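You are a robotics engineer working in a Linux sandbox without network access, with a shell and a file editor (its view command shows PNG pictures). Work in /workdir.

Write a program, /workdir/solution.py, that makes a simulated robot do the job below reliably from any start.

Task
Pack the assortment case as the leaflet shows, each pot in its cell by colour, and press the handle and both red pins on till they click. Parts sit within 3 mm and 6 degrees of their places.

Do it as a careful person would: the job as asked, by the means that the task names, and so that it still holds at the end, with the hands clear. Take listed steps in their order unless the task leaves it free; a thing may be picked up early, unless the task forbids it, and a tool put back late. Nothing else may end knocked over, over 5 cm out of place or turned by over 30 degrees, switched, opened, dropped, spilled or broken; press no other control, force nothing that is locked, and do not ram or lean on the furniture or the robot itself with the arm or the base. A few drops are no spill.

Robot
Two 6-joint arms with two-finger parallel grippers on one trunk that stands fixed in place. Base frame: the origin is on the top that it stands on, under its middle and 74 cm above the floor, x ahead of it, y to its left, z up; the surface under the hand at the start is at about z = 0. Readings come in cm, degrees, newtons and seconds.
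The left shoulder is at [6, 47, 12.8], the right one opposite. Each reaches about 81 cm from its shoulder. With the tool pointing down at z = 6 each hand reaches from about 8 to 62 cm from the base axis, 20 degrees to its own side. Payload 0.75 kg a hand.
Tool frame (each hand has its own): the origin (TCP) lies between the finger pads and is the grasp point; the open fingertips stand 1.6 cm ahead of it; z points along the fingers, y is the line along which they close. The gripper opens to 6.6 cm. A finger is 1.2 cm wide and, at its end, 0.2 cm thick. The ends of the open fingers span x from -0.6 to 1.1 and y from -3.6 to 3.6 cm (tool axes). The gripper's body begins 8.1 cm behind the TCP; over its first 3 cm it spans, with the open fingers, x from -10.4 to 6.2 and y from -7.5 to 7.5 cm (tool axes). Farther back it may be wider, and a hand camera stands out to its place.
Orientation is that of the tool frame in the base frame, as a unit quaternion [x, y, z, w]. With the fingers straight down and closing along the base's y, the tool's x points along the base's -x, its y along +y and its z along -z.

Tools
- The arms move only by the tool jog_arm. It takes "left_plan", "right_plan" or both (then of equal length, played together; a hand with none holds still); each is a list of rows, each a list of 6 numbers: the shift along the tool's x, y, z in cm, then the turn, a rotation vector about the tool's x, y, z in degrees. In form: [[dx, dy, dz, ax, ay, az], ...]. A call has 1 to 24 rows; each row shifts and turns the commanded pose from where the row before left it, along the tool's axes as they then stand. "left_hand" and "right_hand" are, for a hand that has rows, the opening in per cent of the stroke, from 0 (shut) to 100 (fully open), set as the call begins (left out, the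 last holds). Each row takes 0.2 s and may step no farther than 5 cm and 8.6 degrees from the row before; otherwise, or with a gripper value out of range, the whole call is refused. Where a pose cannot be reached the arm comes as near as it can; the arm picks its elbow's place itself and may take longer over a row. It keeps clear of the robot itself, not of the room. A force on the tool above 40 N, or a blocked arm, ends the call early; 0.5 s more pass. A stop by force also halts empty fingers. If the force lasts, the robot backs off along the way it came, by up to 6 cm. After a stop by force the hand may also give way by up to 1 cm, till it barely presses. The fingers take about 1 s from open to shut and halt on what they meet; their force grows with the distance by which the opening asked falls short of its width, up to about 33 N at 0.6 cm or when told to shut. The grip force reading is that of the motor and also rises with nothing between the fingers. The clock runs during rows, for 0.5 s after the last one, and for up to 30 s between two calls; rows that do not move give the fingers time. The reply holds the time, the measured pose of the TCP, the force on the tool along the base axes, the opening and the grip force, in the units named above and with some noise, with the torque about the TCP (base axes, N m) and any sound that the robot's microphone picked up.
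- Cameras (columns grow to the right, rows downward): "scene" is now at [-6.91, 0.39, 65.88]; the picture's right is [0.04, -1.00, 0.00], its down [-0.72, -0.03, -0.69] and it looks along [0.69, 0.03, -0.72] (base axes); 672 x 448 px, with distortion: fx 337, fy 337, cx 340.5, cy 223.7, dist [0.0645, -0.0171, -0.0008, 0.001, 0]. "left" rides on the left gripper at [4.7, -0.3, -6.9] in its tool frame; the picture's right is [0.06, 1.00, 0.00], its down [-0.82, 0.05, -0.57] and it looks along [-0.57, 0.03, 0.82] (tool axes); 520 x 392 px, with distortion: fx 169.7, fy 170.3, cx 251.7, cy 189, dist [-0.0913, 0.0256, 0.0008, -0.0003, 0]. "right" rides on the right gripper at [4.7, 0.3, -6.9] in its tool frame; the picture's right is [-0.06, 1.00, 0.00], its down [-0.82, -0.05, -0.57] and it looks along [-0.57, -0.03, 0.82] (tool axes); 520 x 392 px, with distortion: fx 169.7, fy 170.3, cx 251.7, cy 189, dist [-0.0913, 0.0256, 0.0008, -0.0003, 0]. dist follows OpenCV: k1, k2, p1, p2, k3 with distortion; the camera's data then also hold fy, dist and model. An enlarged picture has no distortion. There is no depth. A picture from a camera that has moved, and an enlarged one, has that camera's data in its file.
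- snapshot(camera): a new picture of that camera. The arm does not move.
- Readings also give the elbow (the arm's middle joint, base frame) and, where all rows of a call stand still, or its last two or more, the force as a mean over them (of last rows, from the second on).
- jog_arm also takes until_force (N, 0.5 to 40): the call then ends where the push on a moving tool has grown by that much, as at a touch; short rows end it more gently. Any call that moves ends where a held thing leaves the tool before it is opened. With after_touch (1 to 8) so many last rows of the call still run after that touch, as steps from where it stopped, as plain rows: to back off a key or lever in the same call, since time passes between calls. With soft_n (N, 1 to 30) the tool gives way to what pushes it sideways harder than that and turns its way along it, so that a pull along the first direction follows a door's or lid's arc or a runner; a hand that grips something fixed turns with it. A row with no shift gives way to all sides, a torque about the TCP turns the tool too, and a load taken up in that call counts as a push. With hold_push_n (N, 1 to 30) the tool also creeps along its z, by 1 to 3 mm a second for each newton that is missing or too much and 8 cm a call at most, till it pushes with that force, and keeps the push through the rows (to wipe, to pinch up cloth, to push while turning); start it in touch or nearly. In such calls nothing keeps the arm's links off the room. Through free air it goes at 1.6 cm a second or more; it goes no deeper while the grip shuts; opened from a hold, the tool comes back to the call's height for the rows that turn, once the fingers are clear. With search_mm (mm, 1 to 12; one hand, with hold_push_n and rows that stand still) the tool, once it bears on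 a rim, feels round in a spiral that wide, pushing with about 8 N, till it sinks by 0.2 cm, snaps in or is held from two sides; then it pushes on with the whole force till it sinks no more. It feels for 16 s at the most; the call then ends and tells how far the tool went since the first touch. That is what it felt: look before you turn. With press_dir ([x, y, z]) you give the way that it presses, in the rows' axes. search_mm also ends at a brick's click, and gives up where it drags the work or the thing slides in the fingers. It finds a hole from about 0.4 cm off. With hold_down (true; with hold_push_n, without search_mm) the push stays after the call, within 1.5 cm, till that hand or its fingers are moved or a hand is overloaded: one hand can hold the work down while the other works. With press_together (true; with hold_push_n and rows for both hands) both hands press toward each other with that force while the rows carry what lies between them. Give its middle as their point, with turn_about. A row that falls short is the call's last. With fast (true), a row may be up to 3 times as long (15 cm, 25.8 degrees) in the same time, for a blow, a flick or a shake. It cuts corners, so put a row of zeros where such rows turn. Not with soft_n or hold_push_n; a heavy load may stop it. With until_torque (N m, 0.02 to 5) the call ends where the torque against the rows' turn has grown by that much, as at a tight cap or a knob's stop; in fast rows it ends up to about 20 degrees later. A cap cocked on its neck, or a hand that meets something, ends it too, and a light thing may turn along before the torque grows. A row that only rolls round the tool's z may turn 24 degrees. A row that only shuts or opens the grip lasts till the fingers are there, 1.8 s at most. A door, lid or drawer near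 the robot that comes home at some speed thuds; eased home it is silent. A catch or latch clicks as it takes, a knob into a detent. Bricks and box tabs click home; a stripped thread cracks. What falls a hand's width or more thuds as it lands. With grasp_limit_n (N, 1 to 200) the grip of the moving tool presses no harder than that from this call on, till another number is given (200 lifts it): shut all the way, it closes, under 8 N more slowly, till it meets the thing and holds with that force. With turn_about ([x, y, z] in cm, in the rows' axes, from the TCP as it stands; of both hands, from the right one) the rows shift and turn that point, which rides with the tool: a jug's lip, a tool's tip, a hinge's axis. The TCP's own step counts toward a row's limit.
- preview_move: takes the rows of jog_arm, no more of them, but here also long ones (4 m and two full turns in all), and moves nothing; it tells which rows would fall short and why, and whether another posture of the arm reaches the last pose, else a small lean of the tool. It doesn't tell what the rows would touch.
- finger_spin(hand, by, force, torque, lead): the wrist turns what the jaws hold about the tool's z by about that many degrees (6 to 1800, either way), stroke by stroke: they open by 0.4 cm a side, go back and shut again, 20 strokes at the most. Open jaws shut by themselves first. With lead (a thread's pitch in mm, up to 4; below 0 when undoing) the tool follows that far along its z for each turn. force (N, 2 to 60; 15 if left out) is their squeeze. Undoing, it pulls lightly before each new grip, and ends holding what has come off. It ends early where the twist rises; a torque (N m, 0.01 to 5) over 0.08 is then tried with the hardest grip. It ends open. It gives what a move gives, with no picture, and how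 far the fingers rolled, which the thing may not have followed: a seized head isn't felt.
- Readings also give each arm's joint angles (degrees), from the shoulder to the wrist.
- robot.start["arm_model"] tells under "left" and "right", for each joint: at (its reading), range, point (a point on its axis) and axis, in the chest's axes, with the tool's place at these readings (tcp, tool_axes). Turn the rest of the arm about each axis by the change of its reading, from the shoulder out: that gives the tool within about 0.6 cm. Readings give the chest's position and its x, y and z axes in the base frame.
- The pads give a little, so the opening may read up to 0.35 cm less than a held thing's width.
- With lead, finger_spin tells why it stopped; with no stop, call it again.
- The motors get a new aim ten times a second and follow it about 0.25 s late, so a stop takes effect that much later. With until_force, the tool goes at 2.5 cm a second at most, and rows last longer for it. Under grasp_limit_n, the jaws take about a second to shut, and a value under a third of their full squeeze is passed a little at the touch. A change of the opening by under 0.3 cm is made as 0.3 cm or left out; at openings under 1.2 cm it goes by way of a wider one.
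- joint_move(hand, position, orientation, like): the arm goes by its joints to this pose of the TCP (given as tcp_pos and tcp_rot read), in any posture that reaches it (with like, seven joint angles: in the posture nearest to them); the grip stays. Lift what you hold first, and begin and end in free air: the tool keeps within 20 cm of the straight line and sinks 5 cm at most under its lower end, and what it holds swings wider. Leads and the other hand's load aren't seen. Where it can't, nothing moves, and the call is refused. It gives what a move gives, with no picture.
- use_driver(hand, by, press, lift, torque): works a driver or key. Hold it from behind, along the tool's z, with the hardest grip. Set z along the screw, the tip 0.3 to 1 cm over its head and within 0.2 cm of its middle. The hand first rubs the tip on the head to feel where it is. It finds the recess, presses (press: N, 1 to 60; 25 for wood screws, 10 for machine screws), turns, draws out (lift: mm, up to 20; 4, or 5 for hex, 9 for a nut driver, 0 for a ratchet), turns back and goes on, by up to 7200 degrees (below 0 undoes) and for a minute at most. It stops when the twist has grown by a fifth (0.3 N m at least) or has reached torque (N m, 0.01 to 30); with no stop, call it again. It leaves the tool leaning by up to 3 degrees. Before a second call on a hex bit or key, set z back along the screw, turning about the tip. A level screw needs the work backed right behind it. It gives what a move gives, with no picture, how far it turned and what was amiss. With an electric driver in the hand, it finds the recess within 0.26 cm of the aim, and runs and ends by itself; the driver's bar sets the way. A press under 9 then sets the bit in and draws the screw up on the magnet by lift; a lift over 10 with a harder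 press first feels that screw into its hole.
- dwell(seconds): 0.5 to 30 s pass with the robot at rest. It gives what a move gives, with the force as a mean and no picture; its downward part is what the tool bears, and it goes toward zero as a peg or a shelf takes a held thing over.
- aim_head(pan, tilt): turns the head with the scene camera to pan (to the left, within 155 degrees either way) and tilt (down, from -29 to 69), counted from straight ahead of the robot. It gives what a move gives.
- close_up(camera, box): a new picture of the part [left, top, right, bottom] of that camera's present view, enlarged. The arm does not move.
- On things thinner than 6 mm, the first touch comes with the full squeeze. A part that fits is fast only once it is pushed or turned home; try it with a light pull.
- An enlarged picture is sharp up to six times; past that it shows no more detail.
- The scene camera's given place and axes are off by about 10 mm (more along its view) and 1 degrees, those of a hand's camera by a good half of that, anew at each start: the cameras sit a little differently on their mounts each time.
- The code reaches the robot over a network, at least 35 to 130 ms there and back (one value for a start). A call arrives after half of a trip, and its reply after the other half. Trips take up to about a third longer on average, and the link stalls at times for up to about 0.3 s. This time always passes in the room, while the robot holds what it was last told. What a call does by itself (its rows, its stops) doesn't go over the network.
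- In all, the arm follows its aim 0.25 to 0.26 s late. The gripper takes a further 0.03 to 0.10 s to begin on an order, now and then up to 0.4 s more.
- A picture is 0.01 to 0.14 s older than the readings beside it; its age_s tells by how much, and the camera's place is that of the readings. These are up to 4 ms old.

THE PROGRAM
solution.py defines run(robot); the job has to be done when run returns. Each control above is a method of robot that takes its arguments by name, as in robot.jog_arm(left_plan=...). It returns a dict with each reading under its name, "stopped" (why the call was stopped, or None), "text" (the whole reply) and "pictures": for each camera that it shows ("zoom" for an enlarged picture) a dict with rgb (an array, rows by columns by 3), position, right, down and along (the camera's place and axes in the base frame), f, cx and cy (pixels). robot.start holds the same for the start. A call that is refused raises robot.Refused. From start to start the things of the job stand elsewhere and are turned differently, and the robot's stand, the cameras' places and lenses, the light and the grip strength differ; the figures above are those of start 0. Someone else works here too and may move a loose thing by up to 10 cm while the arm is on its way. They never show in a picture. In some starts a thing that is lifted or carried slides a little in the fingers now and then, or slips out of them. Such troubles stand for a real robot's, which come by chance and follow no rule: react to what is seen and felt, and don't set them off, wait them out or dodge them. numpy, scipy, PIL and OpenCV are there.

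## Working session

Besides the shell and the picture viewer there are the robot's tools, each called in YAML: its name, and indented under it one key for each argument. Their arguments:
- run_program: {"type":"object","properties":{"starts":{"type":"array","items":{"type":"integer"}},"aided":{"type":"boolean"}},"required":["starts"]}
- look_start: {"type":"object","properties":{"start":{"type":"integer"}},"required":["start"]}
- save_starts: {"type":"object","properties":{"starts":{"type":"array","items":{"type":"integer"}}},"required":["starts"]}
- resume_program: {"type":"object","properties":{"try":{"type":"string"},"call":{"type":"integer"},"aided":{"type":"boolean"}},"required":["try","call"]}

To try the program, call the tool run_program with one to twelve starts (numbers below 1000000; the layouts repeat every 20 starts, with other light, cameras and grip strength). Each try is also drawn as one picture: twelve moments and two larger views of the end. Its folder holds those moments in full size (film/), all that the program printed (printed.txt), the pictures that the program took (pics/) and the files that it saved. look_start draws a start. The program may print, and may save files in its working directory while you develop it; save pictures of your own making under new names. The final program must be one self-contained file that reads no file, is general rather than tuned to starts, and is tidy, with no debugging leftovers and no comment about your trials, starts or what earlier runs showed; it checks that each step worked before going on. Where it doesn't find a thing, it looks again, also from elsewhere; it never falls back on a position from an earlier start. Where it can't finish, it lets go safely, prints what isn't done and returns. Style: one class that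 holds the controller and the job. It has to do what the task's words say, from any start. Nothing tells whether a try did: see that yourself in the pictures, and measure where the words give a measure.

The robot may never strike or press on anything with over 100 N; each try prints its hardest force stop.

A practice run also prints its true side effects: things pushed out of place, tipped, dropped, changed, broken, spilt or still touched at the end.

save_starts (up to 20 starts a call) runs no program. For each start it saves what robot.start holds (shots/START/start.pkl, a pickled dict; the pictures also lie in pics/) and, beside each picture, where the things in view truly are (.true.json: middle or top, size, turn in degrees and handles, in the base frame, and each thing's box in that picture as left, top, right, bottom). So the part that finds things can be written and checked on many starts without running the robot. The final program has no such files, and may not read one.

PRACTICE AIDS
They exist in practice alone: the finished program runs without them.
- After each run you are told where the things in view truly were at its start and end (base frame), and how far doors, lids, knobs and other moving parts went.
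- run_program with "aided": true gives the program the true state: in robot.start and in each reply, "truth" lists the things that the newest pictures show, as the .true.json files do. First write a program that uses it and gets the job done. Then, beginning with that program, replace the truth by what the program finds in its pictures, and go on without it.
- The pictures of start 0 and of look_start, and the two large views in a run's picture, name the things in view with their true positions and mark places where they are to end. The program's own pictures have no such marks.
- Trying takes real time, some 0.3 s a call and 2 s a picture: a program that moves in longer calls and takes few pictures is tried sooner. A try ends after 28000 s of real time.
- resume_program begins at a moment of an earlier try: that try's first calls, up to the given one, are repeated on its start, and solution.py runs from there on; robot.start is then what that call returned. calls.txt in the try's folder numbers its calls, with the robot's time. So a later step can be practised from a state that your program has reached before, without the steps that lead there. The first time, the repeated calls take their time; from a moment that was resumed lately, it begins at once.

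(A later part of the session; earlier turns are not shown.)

```bash
cd /workdir; cat runs/003*/printed.txt
```

```text
/workdir/runs/003_start0 ['.link', 'solution.py', 'printed.txt', 'pics'] True 2
start          t 0.0 | [32.46, 13.9, 22.04] [ 1.   0.8 -0.2] F[-0.2, 0.3, -0.5] | [30.87, -17.17, 26.91] [-0.9  0.9  0.5] F[0.4, 0.5, -0.2] 
zero           t 0.8 | [32.49, 13.91, 22.04] [ 1.1  0.7 -0.2] F[-0.1, 0.8, 0.6] | [30.91, -17.13, 26.91] [-0.8  0.8  0.5] F[2.1, 1.8, 2.5] 
zero           t 2.3 | [32.49, 13.91, 22.04] [ 1.1  0.7 -0.2] F[0.4, 0.4, 0.0] | [30.91, -17.13, 26.91] [-0.8  0.8  0.5] F[1.4, 2.3, 2.2] 
down           t 3.7 | [32.4, 13.99, 12.58] [ 0.6  0.3 -0.2] F[-0.4, -1.2, 2.7] | [30.87, -17.18, 17.38] [-0.6  0.6  0.5] F[1.4, 2.6, 1.9] 
zero           t 4.5 | [32.42, 14.0, 12.53] [ 0.6  0.3 -0.2] F[0.2, -1.4, 2.2] | [30.91, -17.17, 17.33] [-0.6  0.6  0.5] F[1.2, 3.5, 2.8] 
zero           t 7.0 | [32.42, 14.0, 12.53] [ 0.6  0.3 -0.2] F[0.8, -0.9, 2.7] | [30.91, -17.17, 17.33] [-0.6  0.6  0.5] F[2.3, 4.6, 1.5] 
dwell          t 10.6 | [32.42, 14.0, 12.53] [ 0.6  0.3 -0.2] F[0.0, -0.7, 2.3] | [30.91, -17.17, 17.33] [-0.6  0.6  0.5] F[1.3, 2.6, 2.1] 
ax0 +0.1       t 11.4 | [32.38, 14.04, 12.44] [ 0.6  0.3 -0.2] F[1.8, -0.4, 2.8] | [30.84, -17.22, 17.17] [-0.7  0.7  0.5] F[3.0, 3.4, 1.9] 
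ax0 +0.1       t 12.1 | [32.36, 14.07, 12.4] [ 0.6  0.3 -0.2] F[0.8, -1.8, 1.4] | [30.79, -17.29, 17.02] [-0.7  0.8  0.3] F[3.1, 2.9, 1.5] 
ax0 +0.1       t 12.9 | [32.24, 14.19, 12.24] [ 0.8  0.6 -0.2] F[1.7, -2.4, 2.2] | [30.71, -17.39, 16.83] [-1.   0.9  0.5] F[5.2, 4.3, 1.5] 
ax0 +0.1       t 13.7 | [32.2, 14.24, 12.14] [ 0.9  0.7 -0.2] F[2.4, -2.4, 0.9] | [30.68, -17.44, 16.67] [-1.   1.   0.5] F[4.7, 5.1, 1.6] 
ax0 +0.1       t 14.4 | [32.12, 14.16, 12.12] [ 0.9  0.7 -0.2] F[3.5, -1.7, 2.0] | [30.63, -17.4, 16.67] [-1.   1.   0.5] F[5.8, 4.0, 0.2] 
ax0 +0.1       t 15.2 | [32.06, 14.12, 12.14] [ 0.9  0.7 -0.3] F[2.0, -0.8, 0.2] | [30.49, -17.34, 16.63] [-1.1  1.1  0.5] F[5.3, 5.3, 1.6] 
ax0 +0.1       t 16.0 | [31.86, 14.07, 12.06] [ 1.   0.8 -0.3] F[2.3, -4.2, 1.0] | [30.36, -17.39, 16.6] [-1.1  1.1  0.5] F[5.4, 5.0, 2.2] 
ax0 +0.1       t 16.7 | [31.86, 14.07, 12.06] [ 1.   0.8 -0.3] F[3.1, -3.0, 0.3] | [30.24, -17.41, 16.72] [-1.   1.   0.5] F[5.2, 4.4, 2.0] 
ax0 -0.1       t 17.5 | [31.85, 14.09, 12.02] [ 1.1  0.8 -0.3] F[2.9, -3.2, 1.6] | [30.23, -17.41, 16.72] [-1.   1.   0.5] F[4.0, 3.3, 1.3] 
ax0 -0.1       t 18.3 | [31.86, 14.08, 12.02] [ 1.   0.8 -0.3] F[2.9, -2.3, 1.2] | [30.23, -17.41, 16.72] [-1.   1.   0.5] F[2.0, 1.8, -0.2] 
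ax0 -0.1       t 19.0 | [31.86, 14.07, 12.02] [ 1.   0.8 -0.3] F[1.5, -2.1, 0.4] | [30.24, -17.4, 16.72] [-1.   1.   0.5] F[2.2, 2.1, -0.2] 
ax0 -0.1       t 19.8 | [31.86, 14.07, 12.02] [ 1.   0.8 -0.3] F[0.5, 0.6, -0.4] | [30.25, -17.38, 16.72] [-1.   0.9  0.5] F[-0.9, -0.6, -0.6] 
ax0 -0.1       t 20.6 | [31.83, 14.11, 12.03] [ 1.1  0.9 -0.3] F[-2.7, 2.8, -1.0] | [30.24, -17.39, 16.72] [-1.   0.9  0.5] F[-0.9, -0.6, -1.0] 
ax0 -0.1       t 21.4 | [31.82, 14.13, 12.0] [ 1.3  0.9 -0.3] F[-3.5, 3.4, -1.2] | [30.23, -17.41, 16.72] [-1.   1.   0.5] F[-3.9, -3.9, -2.2] 
ax0 -0.1       t 22.1 | [31.85, 14.13, 12.02] [ 1.3  0.9 -0.3] F[-4.1, 4.7, -1.5] | [30.24, -17.38, 16.76] [-1.   1.   0.5] F[-3.7, -4.5, -2.2] 
ax0 -0.1       t 22.9 | [31.9, 14.05, 12.03] [ 1.1  0.8 -0.3] F[-4.8, 6.0, -1.0] | [30.32, -17.44, 16.76] [-1.   1.   0.6] F[-5.5, -4.1, -1.4] 
ax1 +0.1       t 23.7 | [32.0, 14.14, 12.04] [ 1.1  0.9 -0.3] F[-2.4, 3.1, -0.1] | [30.36, -17.38, 16.8] [-0.9  0.9  0.6] F[-4.4, -4.4, -2.2] 
ax1 +0.1       t 24.4 | [32.11, 14.22, 12.07] [ 1.1  0.9 -0.2] F[-1.4, 0.2, 0.0] | [30.38, -17.36, 16.85] [-0.9  0.9  0.6] F[-4.5, -5.8, -2.6] 
ax1 +0.1       t 25.2 | [32.11, 14.23, 12.07] [ 1.1  0.9 -0.2] F[0.4, -0.8, 0.3] | [30.43, -17.28, 16.79] [-0.9  0.9  0.6] F[-4.2, -4.8, -1.8] 
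ax1 +0.1       t 26.0 | [32.11, 14.23, 12.07] [ 1.1  0.9 -0.2] F[0.6, -1.6, 0.2] | [30.52, -17.18, 16.81] [-0.9  0.9  0.6] F[-2.6, -5.3, -2.1] 
ax1 +0.1       t 26.7 | [32.22, 14.31, 12.03] [ 1.1  0.9 -0.2] F[1.3, -3.4, 1.4] | [30.6, -17.1, 16.84] [-0.9  0.9  0.6] F[-3.5, -4.8, -2.1] 
ax1 +0.1       t 27.5 | [32.3, 14.33, 12.05] [ 1.   0.8 -0.2] F[1.3, -3.2, 1.2] | [30.6, -17.1, 16.84] [-0.9  0.9  0.6] F[-4.0, -4.5, -2.2] 
ax1 +0.1       t 28.3 | [32.27, 14.43, 11.94] [ 1.1  0.9 -0.2] F[2.2, -5.8, 1.2] | [30.65, -17.05, 16.87] [-0.9  0.9  0.6] F[-3.2, -5.2, -1.9] 
ax1 +0.1       t 29.0 | [32.38, 14.49, 11.92] [ 1.1  0.9 -0.2] F[2.8, -4.2, 1.0] | [30.61, -17.04, 16.86] [-0.9  0.9  0.5] F[-3.5, -5.6, -1.5] 
ax1 -0.1       t 29.8 | [32.38, 14.49, 11.92] [ 1.1  0.9 -0.2] F[3.1, -4.6, 0.7] | [30.63, -17.01, 16.87] [-0.9  0.9  0.5] F[-2.7, -4.3, -2.6] 
ax1 -0.1       t 30.6 | [32.38, 14.5, 11.92] [ 1.1  0.9 -0.2] F[3.0, -2.5, 0.1] | [30.63, -17.01, 16.87] [-0.9  0.9  0.5] F[-2.8, -4.0, -2.3] 
ax1 -0.1       t 31.3 | [32.36, 14.52, 11.92] [ 1.1  0.9 -0.2] F[0.2, -1.1, -0.9] | [30.67, -16.96, 16.86] [-0.8  0.8  0.3] F[1.3, -0.2, 0.5] 
ax1 -0.1       t 32.1 | [32.36, 14.52, 11.92] [ 1.1  0.9 -0.2] F[0.1, -0.7, 0.2] | [30.68, -16.96, 16.86] [-0.8  0.8  0.3] F[1.4, 1.1, 0.5] 
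ax1 -0.1       t 32.9 | [32.36, 14.52, 11.93] [ 1.1  0.9 -0.2] F[-0.9, 2.2, -0.6] | [30.69, -16.95, 16.86] [-0.8  0.8  0.3] F[1.6, 2.8, 1.8] 
ax1 -0.1       t 33.6 | [32.36, 14.5, 11.95] [ 1.1  0.9 -0.2] F[-3.8, 5.8, -1.3] | [30.68, -16.96, 16.82] [-0.8  0.8  0.3] F[2.4, 2.7, 1.7] 
ax1 -0.1       t 34.4 | [32.42, 14.26, 12.1] [ 1.1  0.8 -0.2] F[-4.3, 5.4, -0.9] | [30.63, -17.01, 16.78] [-0.9  0.9  0.3] F[2.6, 5.1, 1.8] 
ax1 -0.1       t 35.2 | [32.43, 14.25, 12.11] [ 1.   0.8 -0.2] F[-4.1, 6.2, -1.8] | [30.62, -17.03, 16.73] [-0.9  0.9  0.5] F[3.8, 4.6, 1.2] 
ax2 +0.1       t 36.0 | [32.46, 14.21, 12.09] [ 0.9  0.7 -0.2] F[-2.4, 3.0, 0.5] | [30.62, -17.03, 16.73] [-0.9  0.9  0.5] F[3.3, 4.3, 1.5] 
ax2 +0.1       t 36.7 | [32.46, 14.15, 12.07] [ 0.8  0.6 -0.2] F[-1.2, 1.6, 1.3] | [30.6, -17.07, 16.58] [-0.9  0.9  0.5] F[2.6, 4.4, 1.0] 
ax2 +0.1       t 37.5 | [32.5, 14.12, 12.02] [ 0.7  0.5 -0.2] F[-0.8, 0.9, 0.5] | [30.59, -17.09, 16.49] [-1.   0.9  0.6] F[3.9, 4.9, 1.3] 
ax2 +0.1       t 38.3 | [32.53, 14.09, 12.01] [ 0.6  0.5 -0.2] F[0.1, 0.3, 1.5] | [30.65, -17.11, 16.46] [-0.9  0.9  0.6] F[2.9, 5.1, 2.7] 
ax2 +0.1       t 39.0 | [32.53, 14.08, 12.01] [ 0.6  0.5 -0.2] F[0.0, 0.0, 2.1] | [30.66, -17.09, 16.45] [-0.8  0.8  0.5] F[3.0, 4.8, 1.6] 
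ax2 +0.1       t 39.8 | [32.57, 14.08, 11.86] [ 0.6  0.3 -0.2] F[0.2, 0.2, 1.8] | [30.67, -17.04, 16.4] [-0.7  0.7  0.5] F[3.0, 3.9, 2.0] 
ax2 +0.1       t 40.6 | [32.57, 14.08, 11.85] [ 0.6  0.3 -0.2] F[0.8, 0.2, 3.0] | [30.61, -17.12, 16.13] [-0.9  0.8  0.5] F[3.0, 4.6, 0.9] 
ax2 +0.1       t 41.3 | [32.53, 14.11, 11.65] [ 0.6  0.3 -0.2] F[1.0, -0.4, 2.1] | [30.63, -17.09, 16.08] [-0.8  0.8  0.5] F[2.3, 4.2, 1.7] 
ax2 -0.1       t 42.1 | [32.5, 14.14, 11.63] [ 0.6  0.5 -0.2] F[-1.5, 1.9, 0.5] | [30.61, -17.13, 16.06] [-0.8  0.8  0.5] F[2.0, 2.0, 0.0] 
ax2 -0.1       t 42.9 | [32.48, 14.16, 11.63] [ 0.7  0.5 -0.2] F[-1.7, 2.1, 0.6] | [30.59, -17.16, 16.06] [-0.9  0.9  0.5] F[2.3, 2.6, 0.5] 
ax2 -0.1       t 43.6 | [32.42, 14.22, 11.63] [ 0.9  0.7 -0.2] F[-1.7, 3.7, -0.4] | [30.55, -17.21, 16.06] [-1.   1.   0.6] F[1.4, 2.5, -1.3] 
ax2 -0.1       t 44.4 | [32.4, 14.21, 11.63] [ 0.9  0.7 -0.2] F[-2.7, 4.8, -1.5] | [30.53, -17.27, 16.06] [-1.1  1.1  0.6] F[-0.1, 0.0, -1.8] 
ax2 -0.1       t 45.2 | [32.36, 14.28, 11.7] [ 1.1  0.9 -0.2] F[-3.8, 5.1, -1.4] | [30.5, -17.32, 16.06] [-1.4  1.1  0.6] F[-0.1, 0.9, -1.8] 
ax2 -0.1       t 45.9 | [32.32, 14.33, 11.72] [ 1.3  1.  -0.2] F[-1.6, 3.5, -1.9] | [30.42, -17.37, 16.07] [-1.5  1.4  0.5] F[-0.6, 0.8, -2.4] 
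ax2 -0.1       t 46.7 | [32.29, 14.36, 11.73] [ 1.4  1.1 -0.2] F[-2.4, 3.5, -1.9] | [30.39, -17.41, 16.08] [-1.6  1.5  0.5] F[0.0, 1.3, -2.7] 
ax2 -0.1       t 47.5 | [32.36, 14.26, 11.93] [ 1.3  1.  -0.2] F[-3.4, 4.0, -2.0] | [30.35, -17.44, 16.05] [-1.7  1.6  0.6] F[-0.9, 0.2, -3.0] 
ax3 +0.6       t 48.2 | [32.47, 13.99, 11.97] [ 0.6  0.7 -0.1] F[1.3, -1.1, -0.1] | [30.44, -17.51, 16.43] [-2.1  1.5  0.7] F[-1.6, -2.3, -2.0] 
ax3 +0.6       t 49.0 | [32.38, 13.91, 11.98] [ 0.3  0.9 -0.1] F[0.9, -2.3, 0.8] | [30.52, -17.59, 16.52] [-2.3  1.3  0.7] F[-3.3, -2.4, -1.6] 
ax3 +0.6       t 49.8 | [32.35, 13.8, 11.67] [-0.2  0.8  0. ] F[5.6, -5.6, 0.6] | [30.59, -17.62, 16.98] [-2.7  1.1  0.3] F[-4.3, -5.3, -1.7] 
ax3 +0.6       t 50.5 | [32.24, 13.75, 11.63] [-0.8  1.1 -0.5] F[5.1, -5.7, 0.1] | [30.66, -17.69, 16.93] [-3.1  1.1  0.3] F[-4.0, -4.8, -1.9] 
ax3 -0.6       t 51.3 | [32.16, 13.9, 11.6] [-0.5  1.1 -0.5] F[1.3, -1.9, -0.8] | [30.74, -17.54, 16.92] [-2.7  1.   0.2] F[-0.3, -0.8, 0.8] 
ax3 -0.6       t 52.1 | [32.08, 14.09, 11.6] [ 0.1  1.5 -0.5] F[-2.5, 2.5, -2.4] | [30.78, -17.34, 16.9] [-2.3  0.9  0.2] F[1.3, 1.8, 0.7] 
ax3 -0.6       t 52.9 | [32.24, 14.2, 11.76] [ 0.6  1.1 -0.3] F[-2.2, 3.6, -1.4] | [30.78, -17.26, 16.71] [-1.9  0.8  0.2] F[4.1, 5.1, 1.3] 
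ax3 -0.6       t 53.6 | [32.28, 14.26, 12.0] [ 0.9  1.1 -0.2] F[-3.8, 4.6, -0.5] | [30.76, -17.21, 16.57] [-1.6  0.8  0.2] F[5.0, 6.0, 0.5] 
ax4 +0.6       t 54.4 | [32.3, 14.25, 12.11] [ 1.1  1.1 -0.2] F[-4.5, 6.6, -0.1] | [30.56, -17.15, 16.58] [-1.3  1.5  0.5] F[2.7, 4.9, -0.6] 
ax4 +0.6       t 55.1 | [32.17, 14.14, 12.14] [ 1.1  1.9 -0.1] F[-4.0, 4.7, -1.7] | [30.49, -17.31, 16.58] [-1.4  2.2  0.6] F[-2.1, -0.7, -2.0] 
ax4 +0.6       t 55.9 | [32.04, 14.06, 12.06] [ 1.3  2.5 -0.1] F[-4.5, 5.1, -1.7] | [30.45, -17.42, 16.61] [-1.3  2.7  0.6] F[-3.8, -1.9, -1.9] 
ax4 +0.6       t 56.7 | [32.05, 14.09, 12.09] [ 0.9  3.2 -0.1] F[-5.2, 4.5, -1.1] | [30.41, -17.41, 16.72] [-1.   3.3  0.6] F[-3.8, -3.9, -3.0] 
ax4 -0.6       t 57.5 | [32.27, 14.1, 12.11] [ 1.1  2.6 -0.3] F[-2.0, 2.6, 0.2] | [30.49, -17.45, 16.69] [-1.3  3.   0.7] F[-3.5, -4.0, -2.0] 
ax4 -0.6       t 58.2 | [32.5, 13.96, 12.06] [ 0.7  2.1 -0.3] F[3.1, -3.5, 1.3] | [30.61, -17.5, 16.7] [-1.3  2.7  0.6] F[-1.1, -3.1, -2.2] 
ax4 -0.6       t 59.0 | [32.58, 14.09, 11.71] [ 1.   1.6 -0.3] F[3.7, -4.5, 0.0] | [30.9, -17.5, 16.71] [-1.3  1.8  0.6] F[2.2, 1.7, 0.7] 
ax4 -0.6       t 59.8 | [32.5, 14.07, 11.71] [ 1.3  1.1 -0.3] F[4.3, -5.1, 0.8] | [31.06, -17.4, 16.66] [-1.3  1.3  0.3] F[4.6, 4.9, 1.5] 
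ax5 +0.6       t 60.5 | [32.52, 14.04, 11.67] [ 1.3  1.1 -0.3] F[4.2, -6.1, 0.9] | [31.03, -17.38, 16.63] [-1.1  1.3 -0.2] F[1.8, 1.0, -0.7] 
ax5 +0.6       t 61.3 | [32.52, 14.04, 11.73] [ 1.1  1.  -0.9] F[4.9, -6.7, -0.7] | [31.01, -17.4, 16.63] [-1.3  1.4 -0.7] F[2.2, 1.7, -0.2] 
ax5 +0.6       t 62.1 | [32.5, 14.08, 11.69] [ 1.1  1.  -1.4] F[5.0, -6.6, -0.3] | [30.98, -17.42, 16.64] [-1.4  1.4 -1. ] F[1.5, 0.0, -0.4] 
ax5 +0.6       t 62.8 | [32.5, 14.07, 11.69] [ 1.1  1.  -1.8] F[3.3, -4.4, -1.4] | [30.99, -17.36, 16.61] [-1.1  1.1 -1.8] F[3.6, 2.8, -0.6] 
ax5 -0.6       t 63.7 | [32.46, 14.13, 11.69] [ 1.4  1.1 -1.8] F[0.9, 0.3, -0.8] | [30.96, -17.4, 16.61] [-1.3  1.3 -1.8] F[1.3, 2.2, -0.1] 
ax5 -0.6       t 64.5 | [32.43, 14.15, 11.69] [ 1.5  1.1 -1.3] F[-0.6, 0.4, -1.4] | [30.98, -17.42, 16.61] [-1.3  1.3 -1.6] F[2.0, 1.4, -0.4] 
ax5 -0.6       t 65.2 | [32.42, 14.15, 11.69] [ 1.5  1.1 -0.9] F[2.4, -1.5, -1.2] | [30.98, -17.35, 16.61] [-1.   1.3 -1. ] F[2.5, 4.2, -0.2] 
ax5 -0.6       t 66.1 | [32.42, 14.14, 11.69] [ 1.5  1.1 -0.6] F[1.5, -0.2, -0.6] | [30.98, -17.41, 16.61] [-1.4  1.1 -0.5] F[3.4, 4.0, 0.3] 
50 67.3 3.3 0.0
20 68.2 1.29 0.1
5 69.2 0.41 0.1
0 70.5 0.0 25.8
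30 71.7 2.01 0.1
100 73.4 6.6 0.1
t: 73.4
left_tcp_pos: [32.42, 14.14, 11.7]
left_tcp_rot: [0.002, 1.0, 0.013, -0.01]
left_force: [0.7, -0.6, -2.2]
left_mean force: [0.29, 0.27, -1.5]
left_moment: [-0.04, -0.06, -0.02]
left_grip_width: 6.6
left_gripper_force: 0.1
left_joint angles: [51.2, 16.1, 0.0, 90.1, 0.0, 75.8, 51.0]
left_elbow: [14.82, 36.1, 39.99]
right_tcp_pos: [30.96, -17.34, 16.6]
right_tcp_rot: [0.001, 1.0, -0.01, -0.01]
right_force: [3.0, 4.8, 0.4]
right_mean force: [4.38, 5.03, 1.56]
right_moment: [-0.08, -0.03, -0.11]
right_grip_width: 6.6
right_gripper_force: 0.0
right_joint angles: [49.8, 7.5, 0.0, 92.5, 0.2, 81.7, 49.8]
right_elbow: [12.3, -39.5, 41.8]
left joints allow a turn about the tool's z of: [220.0, -120.0]
chest position: [0.02, -0.01, 12.8]
chest axes: [[1.0, 0.0, 0.0], [0.0, 1.0, 0.0], [0.0, 0.0, 1.0]]
head pan, tilt: [2.5, 46.0]
{'stopped': None, 'text': 'every row is in reach', 'every row is in reach': '', 'pictures': {}}
```

```bash
mkdir -p /workdir/dev; cd /workdir; cat > dev/base.py <<'E'
import numpy as np, pickle, cv2
from scipy.spatial.transform import Rotation as Rot
def T_(p=(0,0,0),R=None):
    T=np.eye(4); T[:3,3]=p
    if R is not None: T[:3,:3]=R
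    return T
def rv(v): return cv2.Rodrigues(np.asarray(v,float))[0]
def rz(a): return rv([0,0,np.radians(a)])
def ry(a): return rv([0,np.radians(a),0])
def rx(a): return rv([np.radians(a),0,0])
def logR(R): return Rot.from_matrix(R).as_rotvec()
def inv(T):
    o=np.eye(4); o[:3,:3]=T[:3,:3].T; o[:3,3]=-T[:3,:3].T@T[:3,3]; return o
DOWN=np.diag([-1.,1,-1])
def down(p,yaw=0): return T_(p,rz(yaw)@DOWN)
def readT(r,h): return T_(r[h+'_tcp_pos'],Rot.from_quat(r[h+'_tcp_rot']).as_matrix())
class Kin:
    def __init__(s,start,h):
        m=start['arm_model'][h]; k=[0,1,3,4,5,6]; s.k=k
        s.at=np.radians(np.array(m['at'])[k]); s.lim=np.radians(np.array(m['range'])[k])
        s.pt=np.array(m['point'])[k]+[0,0,start['chest position'][2]]; a=np.array(m['axis'])[k]; s.ax=a/np.linalg.norm(a,axis=1)[:,None]
        U,_,V=np.linalg.svd(np.array(m['tool_axes']).T)
        s.T0=T_(np.array(m['tcp'])+[0,0,start['chest position'][2]],U@V)
    def fk(s,q,full=False):
        T=np.eye(4); P=[];A=[]
        for i in range(6):
            P.append(T[:3,:3]@s.pt[i]+T[:3,3]); A.append(T[:3,:3]@s.ax[i])
            R=rv(s.ax[i]*(q[i]-s.at[i])); T=T@T_(s.pt[i]-R@s.pt[i],R)
        T=T@s.T0
        if not full: return T
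        P=np.array(P);A=np.array(A)
        return T,np.vstack([np.cross(A,T[:3,3]-P).T,A.T]),P
    def ik(s,T,q):
        q=np.array(q,float)
        for _ in range(60):
            F,J,_p=s.fk(q,True); e=np.r_[T[:3,3]-F[:3,3],20*logR(T[:3,:3]@F[:3,:3].T)]
            if np.linalg.norm(e)<1e-4: break
            J=J*np.array([1,1,1,20,20,20])[:,None]
            d=np.linalg.solve(J.T@J+0.05*np.eye(6),J.T@e); q+=d*min(1,0.3/np.abs(d).max())
        return q,np.linalg.norm(e)
class Bot:
    def __init__(s,robot):
        s.r=robot; s.last=robot.start; s.log=[]
        s.kin={h:Kin(robot.start,h) for h in('left','right')}
        s.cmd={h:T_(robot.start[h+'_tcp_pos'],DOWN) for h in('left','right')}
        s.shots=[]
        s.log.append(dict(tag='start',r={k:v for k,v in robot.start.items() if k not in('pictures',)},cmd={h:s.cmd[h].copy() for h in s.cmd}))
    def q(s,h): return np.radians(np.array(s.last[h+'_joint angles'])[[0,1,3,4,5,6]])
    def rows(s,A,Ts):
        o=[]
        for B in Ts:
            D=inv(A)@B; o.append([float(x) for x in np.r_[D[:3,3],np.degrees(logR(D[:3,:3]))]]); A=B
        return o
    def play(s,paths,tag='',**k):
        n=max(len(p) for p in paths.values())
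        paths={h:list(p)+[p[-1]]*(n-len(p)) for h,p in paths.items()}
        for i in range(0,n,24):
            a={h+'_plan':s.rows(s.cmd[h],p[i:i+24]) for h,p in paths.items()}
            s.last=s.r.jog_arm(**a,**k)
            for h,p in paths.items(): s.cmd[h]=p[i:i+24][-1]
            s.note(tag)
            if s.last['stopped']: print('STOP',tag,s.last['stopped']); break
        return s.last
    def note(s,tag): s.log.append(dict(tag=tag,r={k:v for k,v in s.last.items() if k!='pictures'},cmd={h:s.cmd[h].copy() for h in s.cmd}))
    def line(s,A,B,step=3.,turn=8.):
        w=logR(B[:3,:3]@A[:3,:3].T); d=B[:3,3]-A[:3,3]
        n=max(1,int(np.ceil(max(np.linalg.norm(d)/step,np.degrees(np.linalg.norm(w))/turn))))
        return [T_(A[:3,3]+d*t,rv(w*t)@A[:3,:3]) for t in np.arange(1,n+1)/n]
    def go(s,tag='go',**g):
        return s.play({h:s.line(s.cmd[h],T) for h,T in g.items()},tag)
    def grip(s,h,pc): return s.play({h:[s.cmd[h]]},'grip',**{h+'_hand':pc})
    def shot(s,cam,box=None,tag=''):
        r=s.r.snapshot(camera=cam) if box is None else s.r.close_up(camera=cam,box=box)
        p=r['pictures'][cam if box is None else 'zoom']
        s.shots.append(dict(cam=cam,box=box,tag=tag,pic=p,r={k:v for k,v in s.last.items() if k!='pictures'},truth=r.get('truth')))
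        return p
    def save(s): pickle.dump(dict(log=s.log,shots=s.shots,start=s.r.start),open('data.pkl','wb'))
E
cat > solution.py <<'E'
import sys; sys.path.insert(0,'/workdir/dev')
from base import *
def run(robot):
    b=Bot(robot)
    W=[130,40,390,236]
    def look(h,tag,boxes=(W,)):
        b.shot(h,None,tag)
        for x in boxes: b.shot(h,x,tag)
    b.go(left=down([27,27.5,14]),right=down([26.5,-21.5,14]))
    look('left','handle'); look('right','pins')
    b.go(left=down([27,27.5,8]),right=down([27.5,-21.5,11]))
    look('left','handle',[W,[200,100,300,175]]); look('right','pins')
    b.go(left=down([38,27.5,8]),right=down([39,-21.5,11]))
    look('left','short'); look('right','pots')
    b.go(left=down([37,27.5,8],-90),right=down([39,-21.5,11],90))
    look('left','short90'); look('right','pots90')
    b.go(left=down([47,28.5,8],-90),right=down([25,-35,16],0))
    look('left','long90')
    b.go(left=down([48,28.5,8],0))
    look('left','long0')
    b.go(left=down([44,20,12],0)); b.go(left=down([45,3,10],0))
    look('left','lid')
    b.go(left=down([35,3,12],0))
    look('left','case')
    b.go(left=down([35,3,6],0))
    look('left','caselow')
    b.go(left=down([35,3,8],-90))
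    look('left','case90')
    b.grip('left',5); look('left','case90shut')
    b.go(left=down([33,10,8],0)); look('left','caseL')
    b.grip('left',50); look('left','caseL50')
    b.grip('left',100)
    b.go(left=down([30,25,14],0)); b.go(right=down([30,-15,14],0)); b.go(right=down([33,-4,8],0))
    look('right','caseR'); 
    b.go(right=down([33,3,8],90)); look('right','caseR90')
    b.shot('scene',[270,150,450,330],'body')
    b.go(right=down([33,3,8],0)); look('right','caseR0')
    b.shot('scene',[270,150,450,330],'body')
    b.save()
E
```

```text
(no output)
```

run_program:
  starts: [0]

```text
start 0: the program ran to its end; ended at 44 s after 63 calls; force stops 0; side effects: none; picture: runs/004_start0/film.png
truly, at the start (base frame, cm): long divider middle [47.0, 28.5, 2.3], turned -90.0 degrees; short divider middle [37.0, 31.5, 2.3], turned 0.0 degrees; short divider middle [37.0, 27.5, 2.3], turned 0.0 degrees; short divider middle [37.0, 23.5, 2.3], turned 0.0 degrees; blue-lidded pot middle [39.0, -21.5, 3.6], turned -90.0 degrees; yellow-lidded pot middle [32.6, -15.3, 3.6], turned -90.0 degrees; green-lidded pot middle [45.4, -21.5, 3.6], turned -90.0 degrees; red-lidded pot middle [32.6, -27.7, 3.6], turned -90.0 degrees; red-lidded pot middle [52.8, -35.6, 1.6], turned -156.0 degrees; blue-lidded pot middle [39.0, -27.7, 3.6], turned -90.0 degrees; yellow-lidded pot middle [32.6, -21.5, 3.6], turned -90.0 degrees; green-lidded pot middle [39.0, -15.3, 3.6], turned -90.0 degrees; clear case lid middle [44.0, 3.0, 3.2], turned -90.0 degrees; black case handle middle [27.0, 27.5, 2.7], turned -90.0 degrees; red locking pin middle [26.5, -18.7, 4.4], turned -90.0 degrees; red locking pin middle [26.5, -24.3, 4.4], turned -90.0 degrees
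truly, at the end (base frame, cm): long divider middle [47.0, 28.5, 2.3], turned -90.0 degrees; short divider middle [37.0, 31.5, 2.3], turned 0.0 degrees; short divider middle [37.0, 27.5, 2.3], turned 0.0 degrees; short divider middle [37.0, 23.5, 2.3], turned 0.0 degrees; blue-lidded pot middle [39.0, -21.5, 3.6], turned -90.0 degrees; yellow-lidded pot middle [32.6, -15.3, 3.6], turned -90.0 degrees; green-lidded pot middle [45.4, -21.5, 3.6], turned -90.0 degrees; red-lidded pot middle [52.8, -35.6, 1.6], turned -156.0 degrees; blue-lidded pot middle [39.0, -27.7, 3.6], turned -90.0 degrees; yellow-lidded pot middle [32.6, -21.5, 3.6], turned -90.0 degrees; green-lidded pot middle [39.0, -15.3, 3.6], turned -90.0 degrees; clear case lid middle [44.0, 3.0, 3.2], turned -90.0 degrees; black case handle middle [27.0, 27.5, 2.7], turned -90.0 degrees; red locking pin middle [26.5, -18.7, 4.4], turned -90.0 degrees; red locking pin middle [26.5, -24.3, 4.4], turned -90.0 degrees; assortment case middle [31.2, 3.0, 2.4], turned -90.0 degrees
```

```bash
cd /workdir; cat > dev/mont.py <<'E'
import sys,pickle,numpy as np,cv2
def mont(ims,out,cols=3,labels=None,scale=1):
    h=max(i.shape[0] for i in ims); w=max(i.shape[1] for i in ims)
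    rows=(len(ims)+cols-1)//cols
    M=np.zeros((h*rows,w*cols,3),np.uint8)
    for k,i in enumerate(ims):
        y,x=(k//cols)*h,(k%cols)*w
        M[y:y+i.shape[0],x:x+i.shape[1]]=i
        if labels is not None: cv2.putText(M,str(labels[k]),(x+4,y+14),0,0.5,(255,255,0),1)
    if scale!=1: M=cv2.resize(M,None,fx=scale,fy=scale,interpolation=cv2.INTER_AREA if scale<1 else cv2.INTER_CUBIC)
    cv2.imwrite(out,M[:,:,::-1])
E
python3 - <<'E'
import sys,glob; sys.path.insert(0,'/workdir/dev')
from mont import *
d=pickle.load(open(glob.glob('/workdir/runs/004*/data.pkl')[0],'rb'))
S=d['shots']; print(len(S))
for k in range(0,len(S),12):
    mont([s['pic']['rgb'][:392,:520] if s['cam']!='scene' else cv2.resize(s['pic']['rgb'],(520,347)) for s in S[k:k+12]],f'/tmp/a{k//12}.png',3,[f"{k+i} {s['cam']} {s['tag']}" for i,s in enumerate(S[k:k+12])])
E
```

```text
43
```

View /tmp/a0.png

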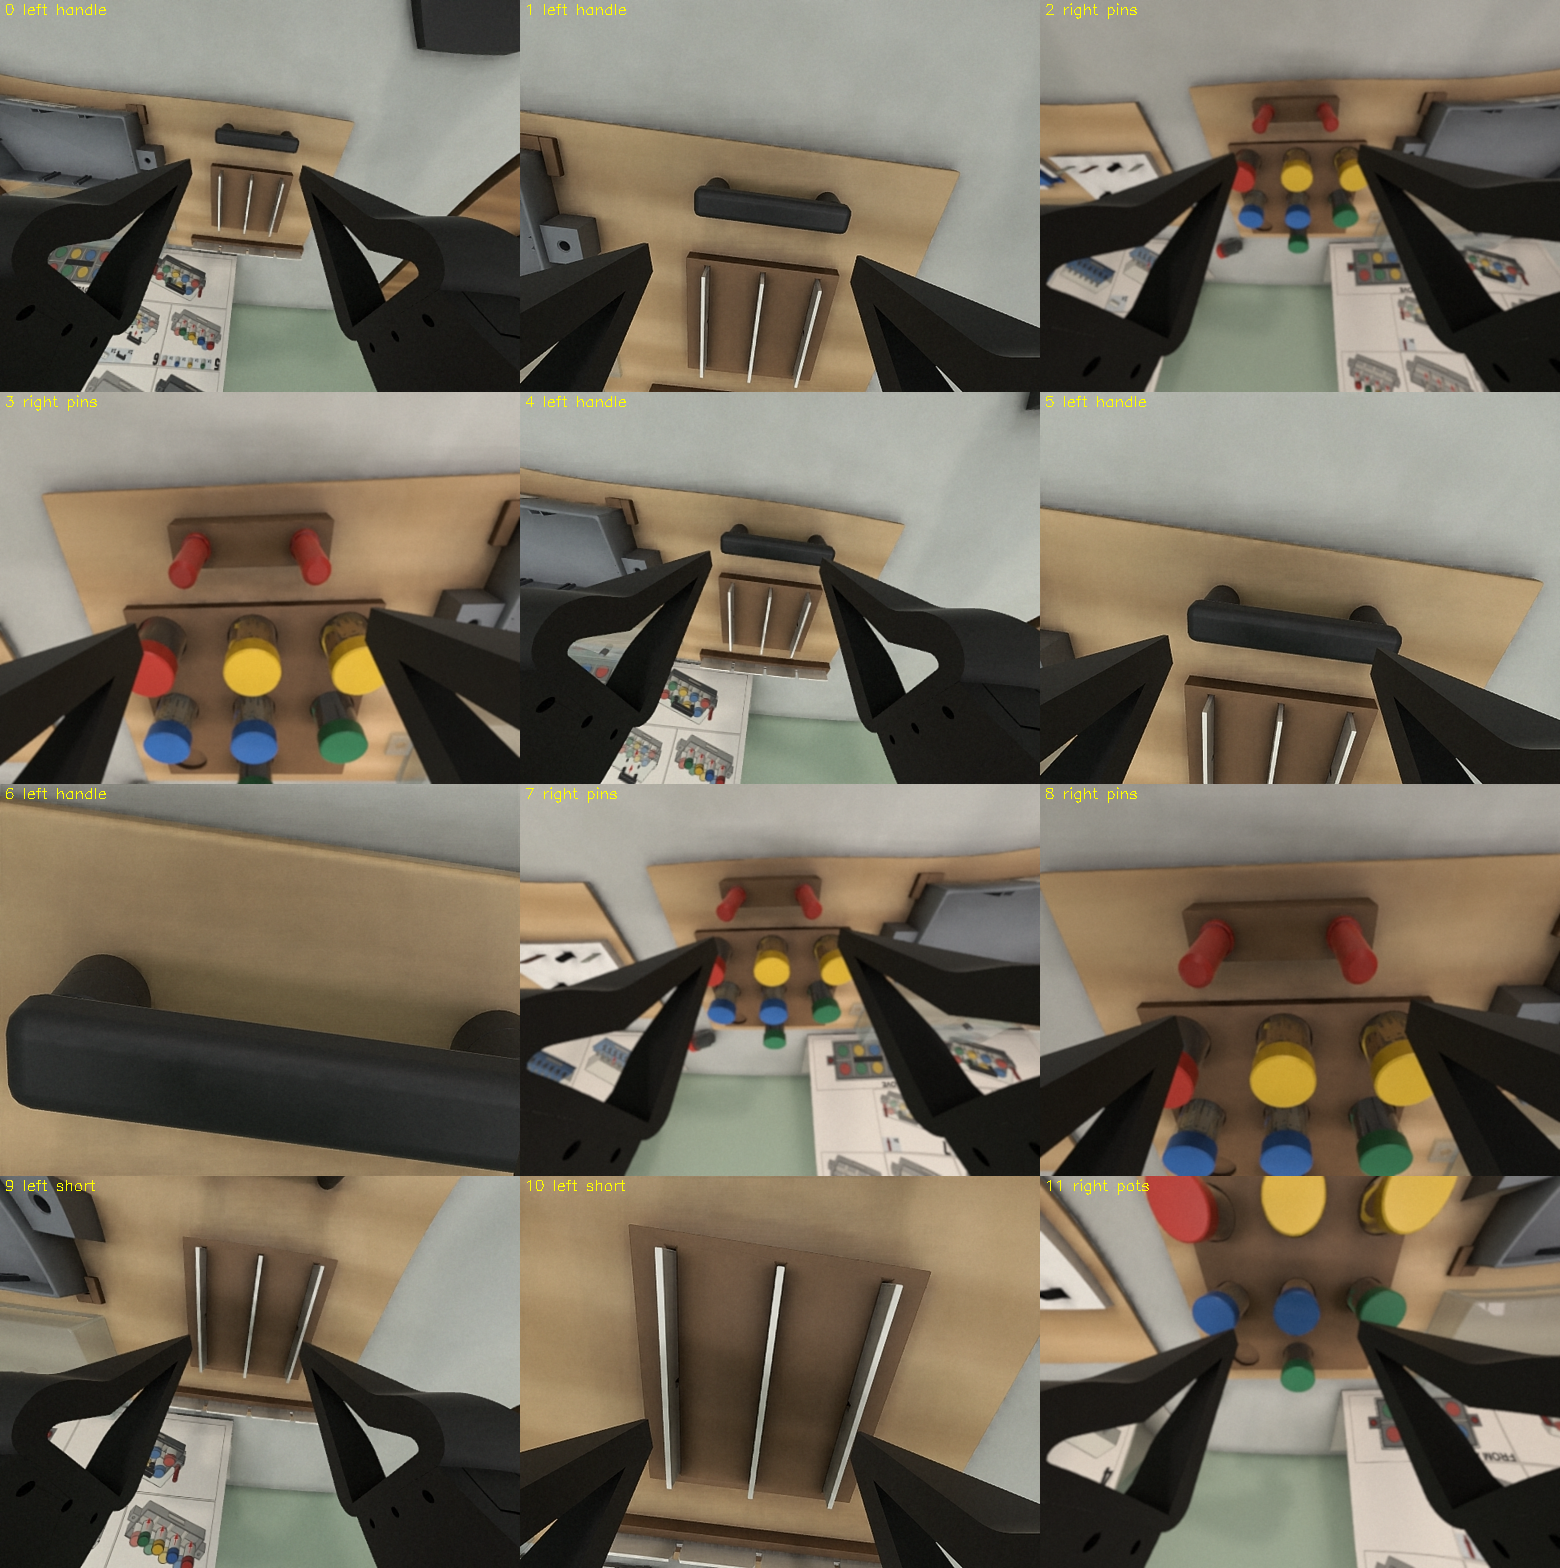

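View /tmp/a2.png

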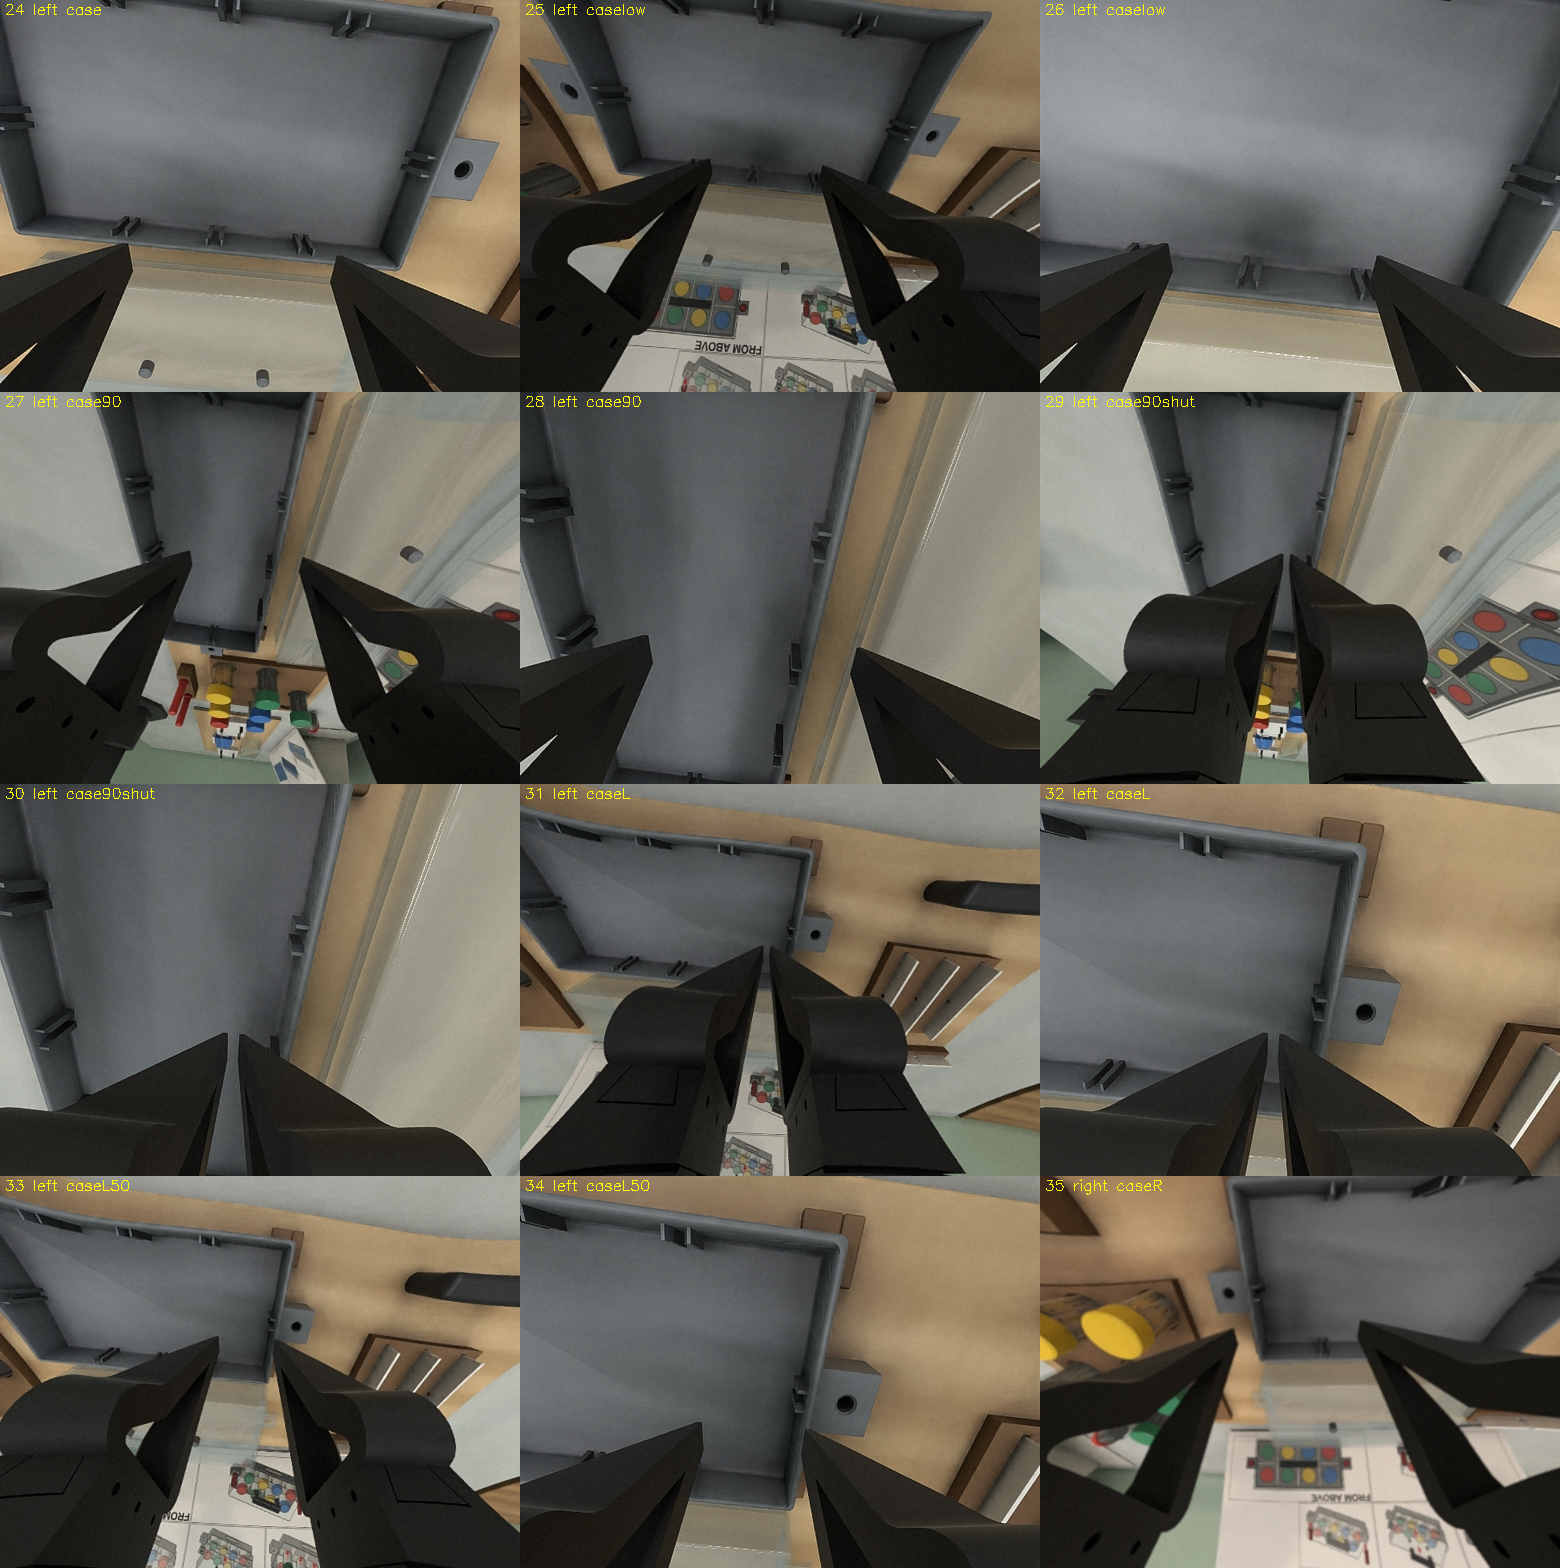

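```bash
cd /workdir; python3 - <<'E'
import sys,glob; sys.path.insert(0,'/workdir/dev')
from mont import *
d=pickle.load(open(glob.glob('/workdir/runs/004*/data.pkl')[0],'rb'))
S=d['shots']
I=[16,18,20,22,39,42]
mont([S[i]['pic']['rgb'] for i in I],'/tmp/a.png',3,[f"{i} {S[i]['tag']}" for i in I])
E
```

```text
(no output)
```

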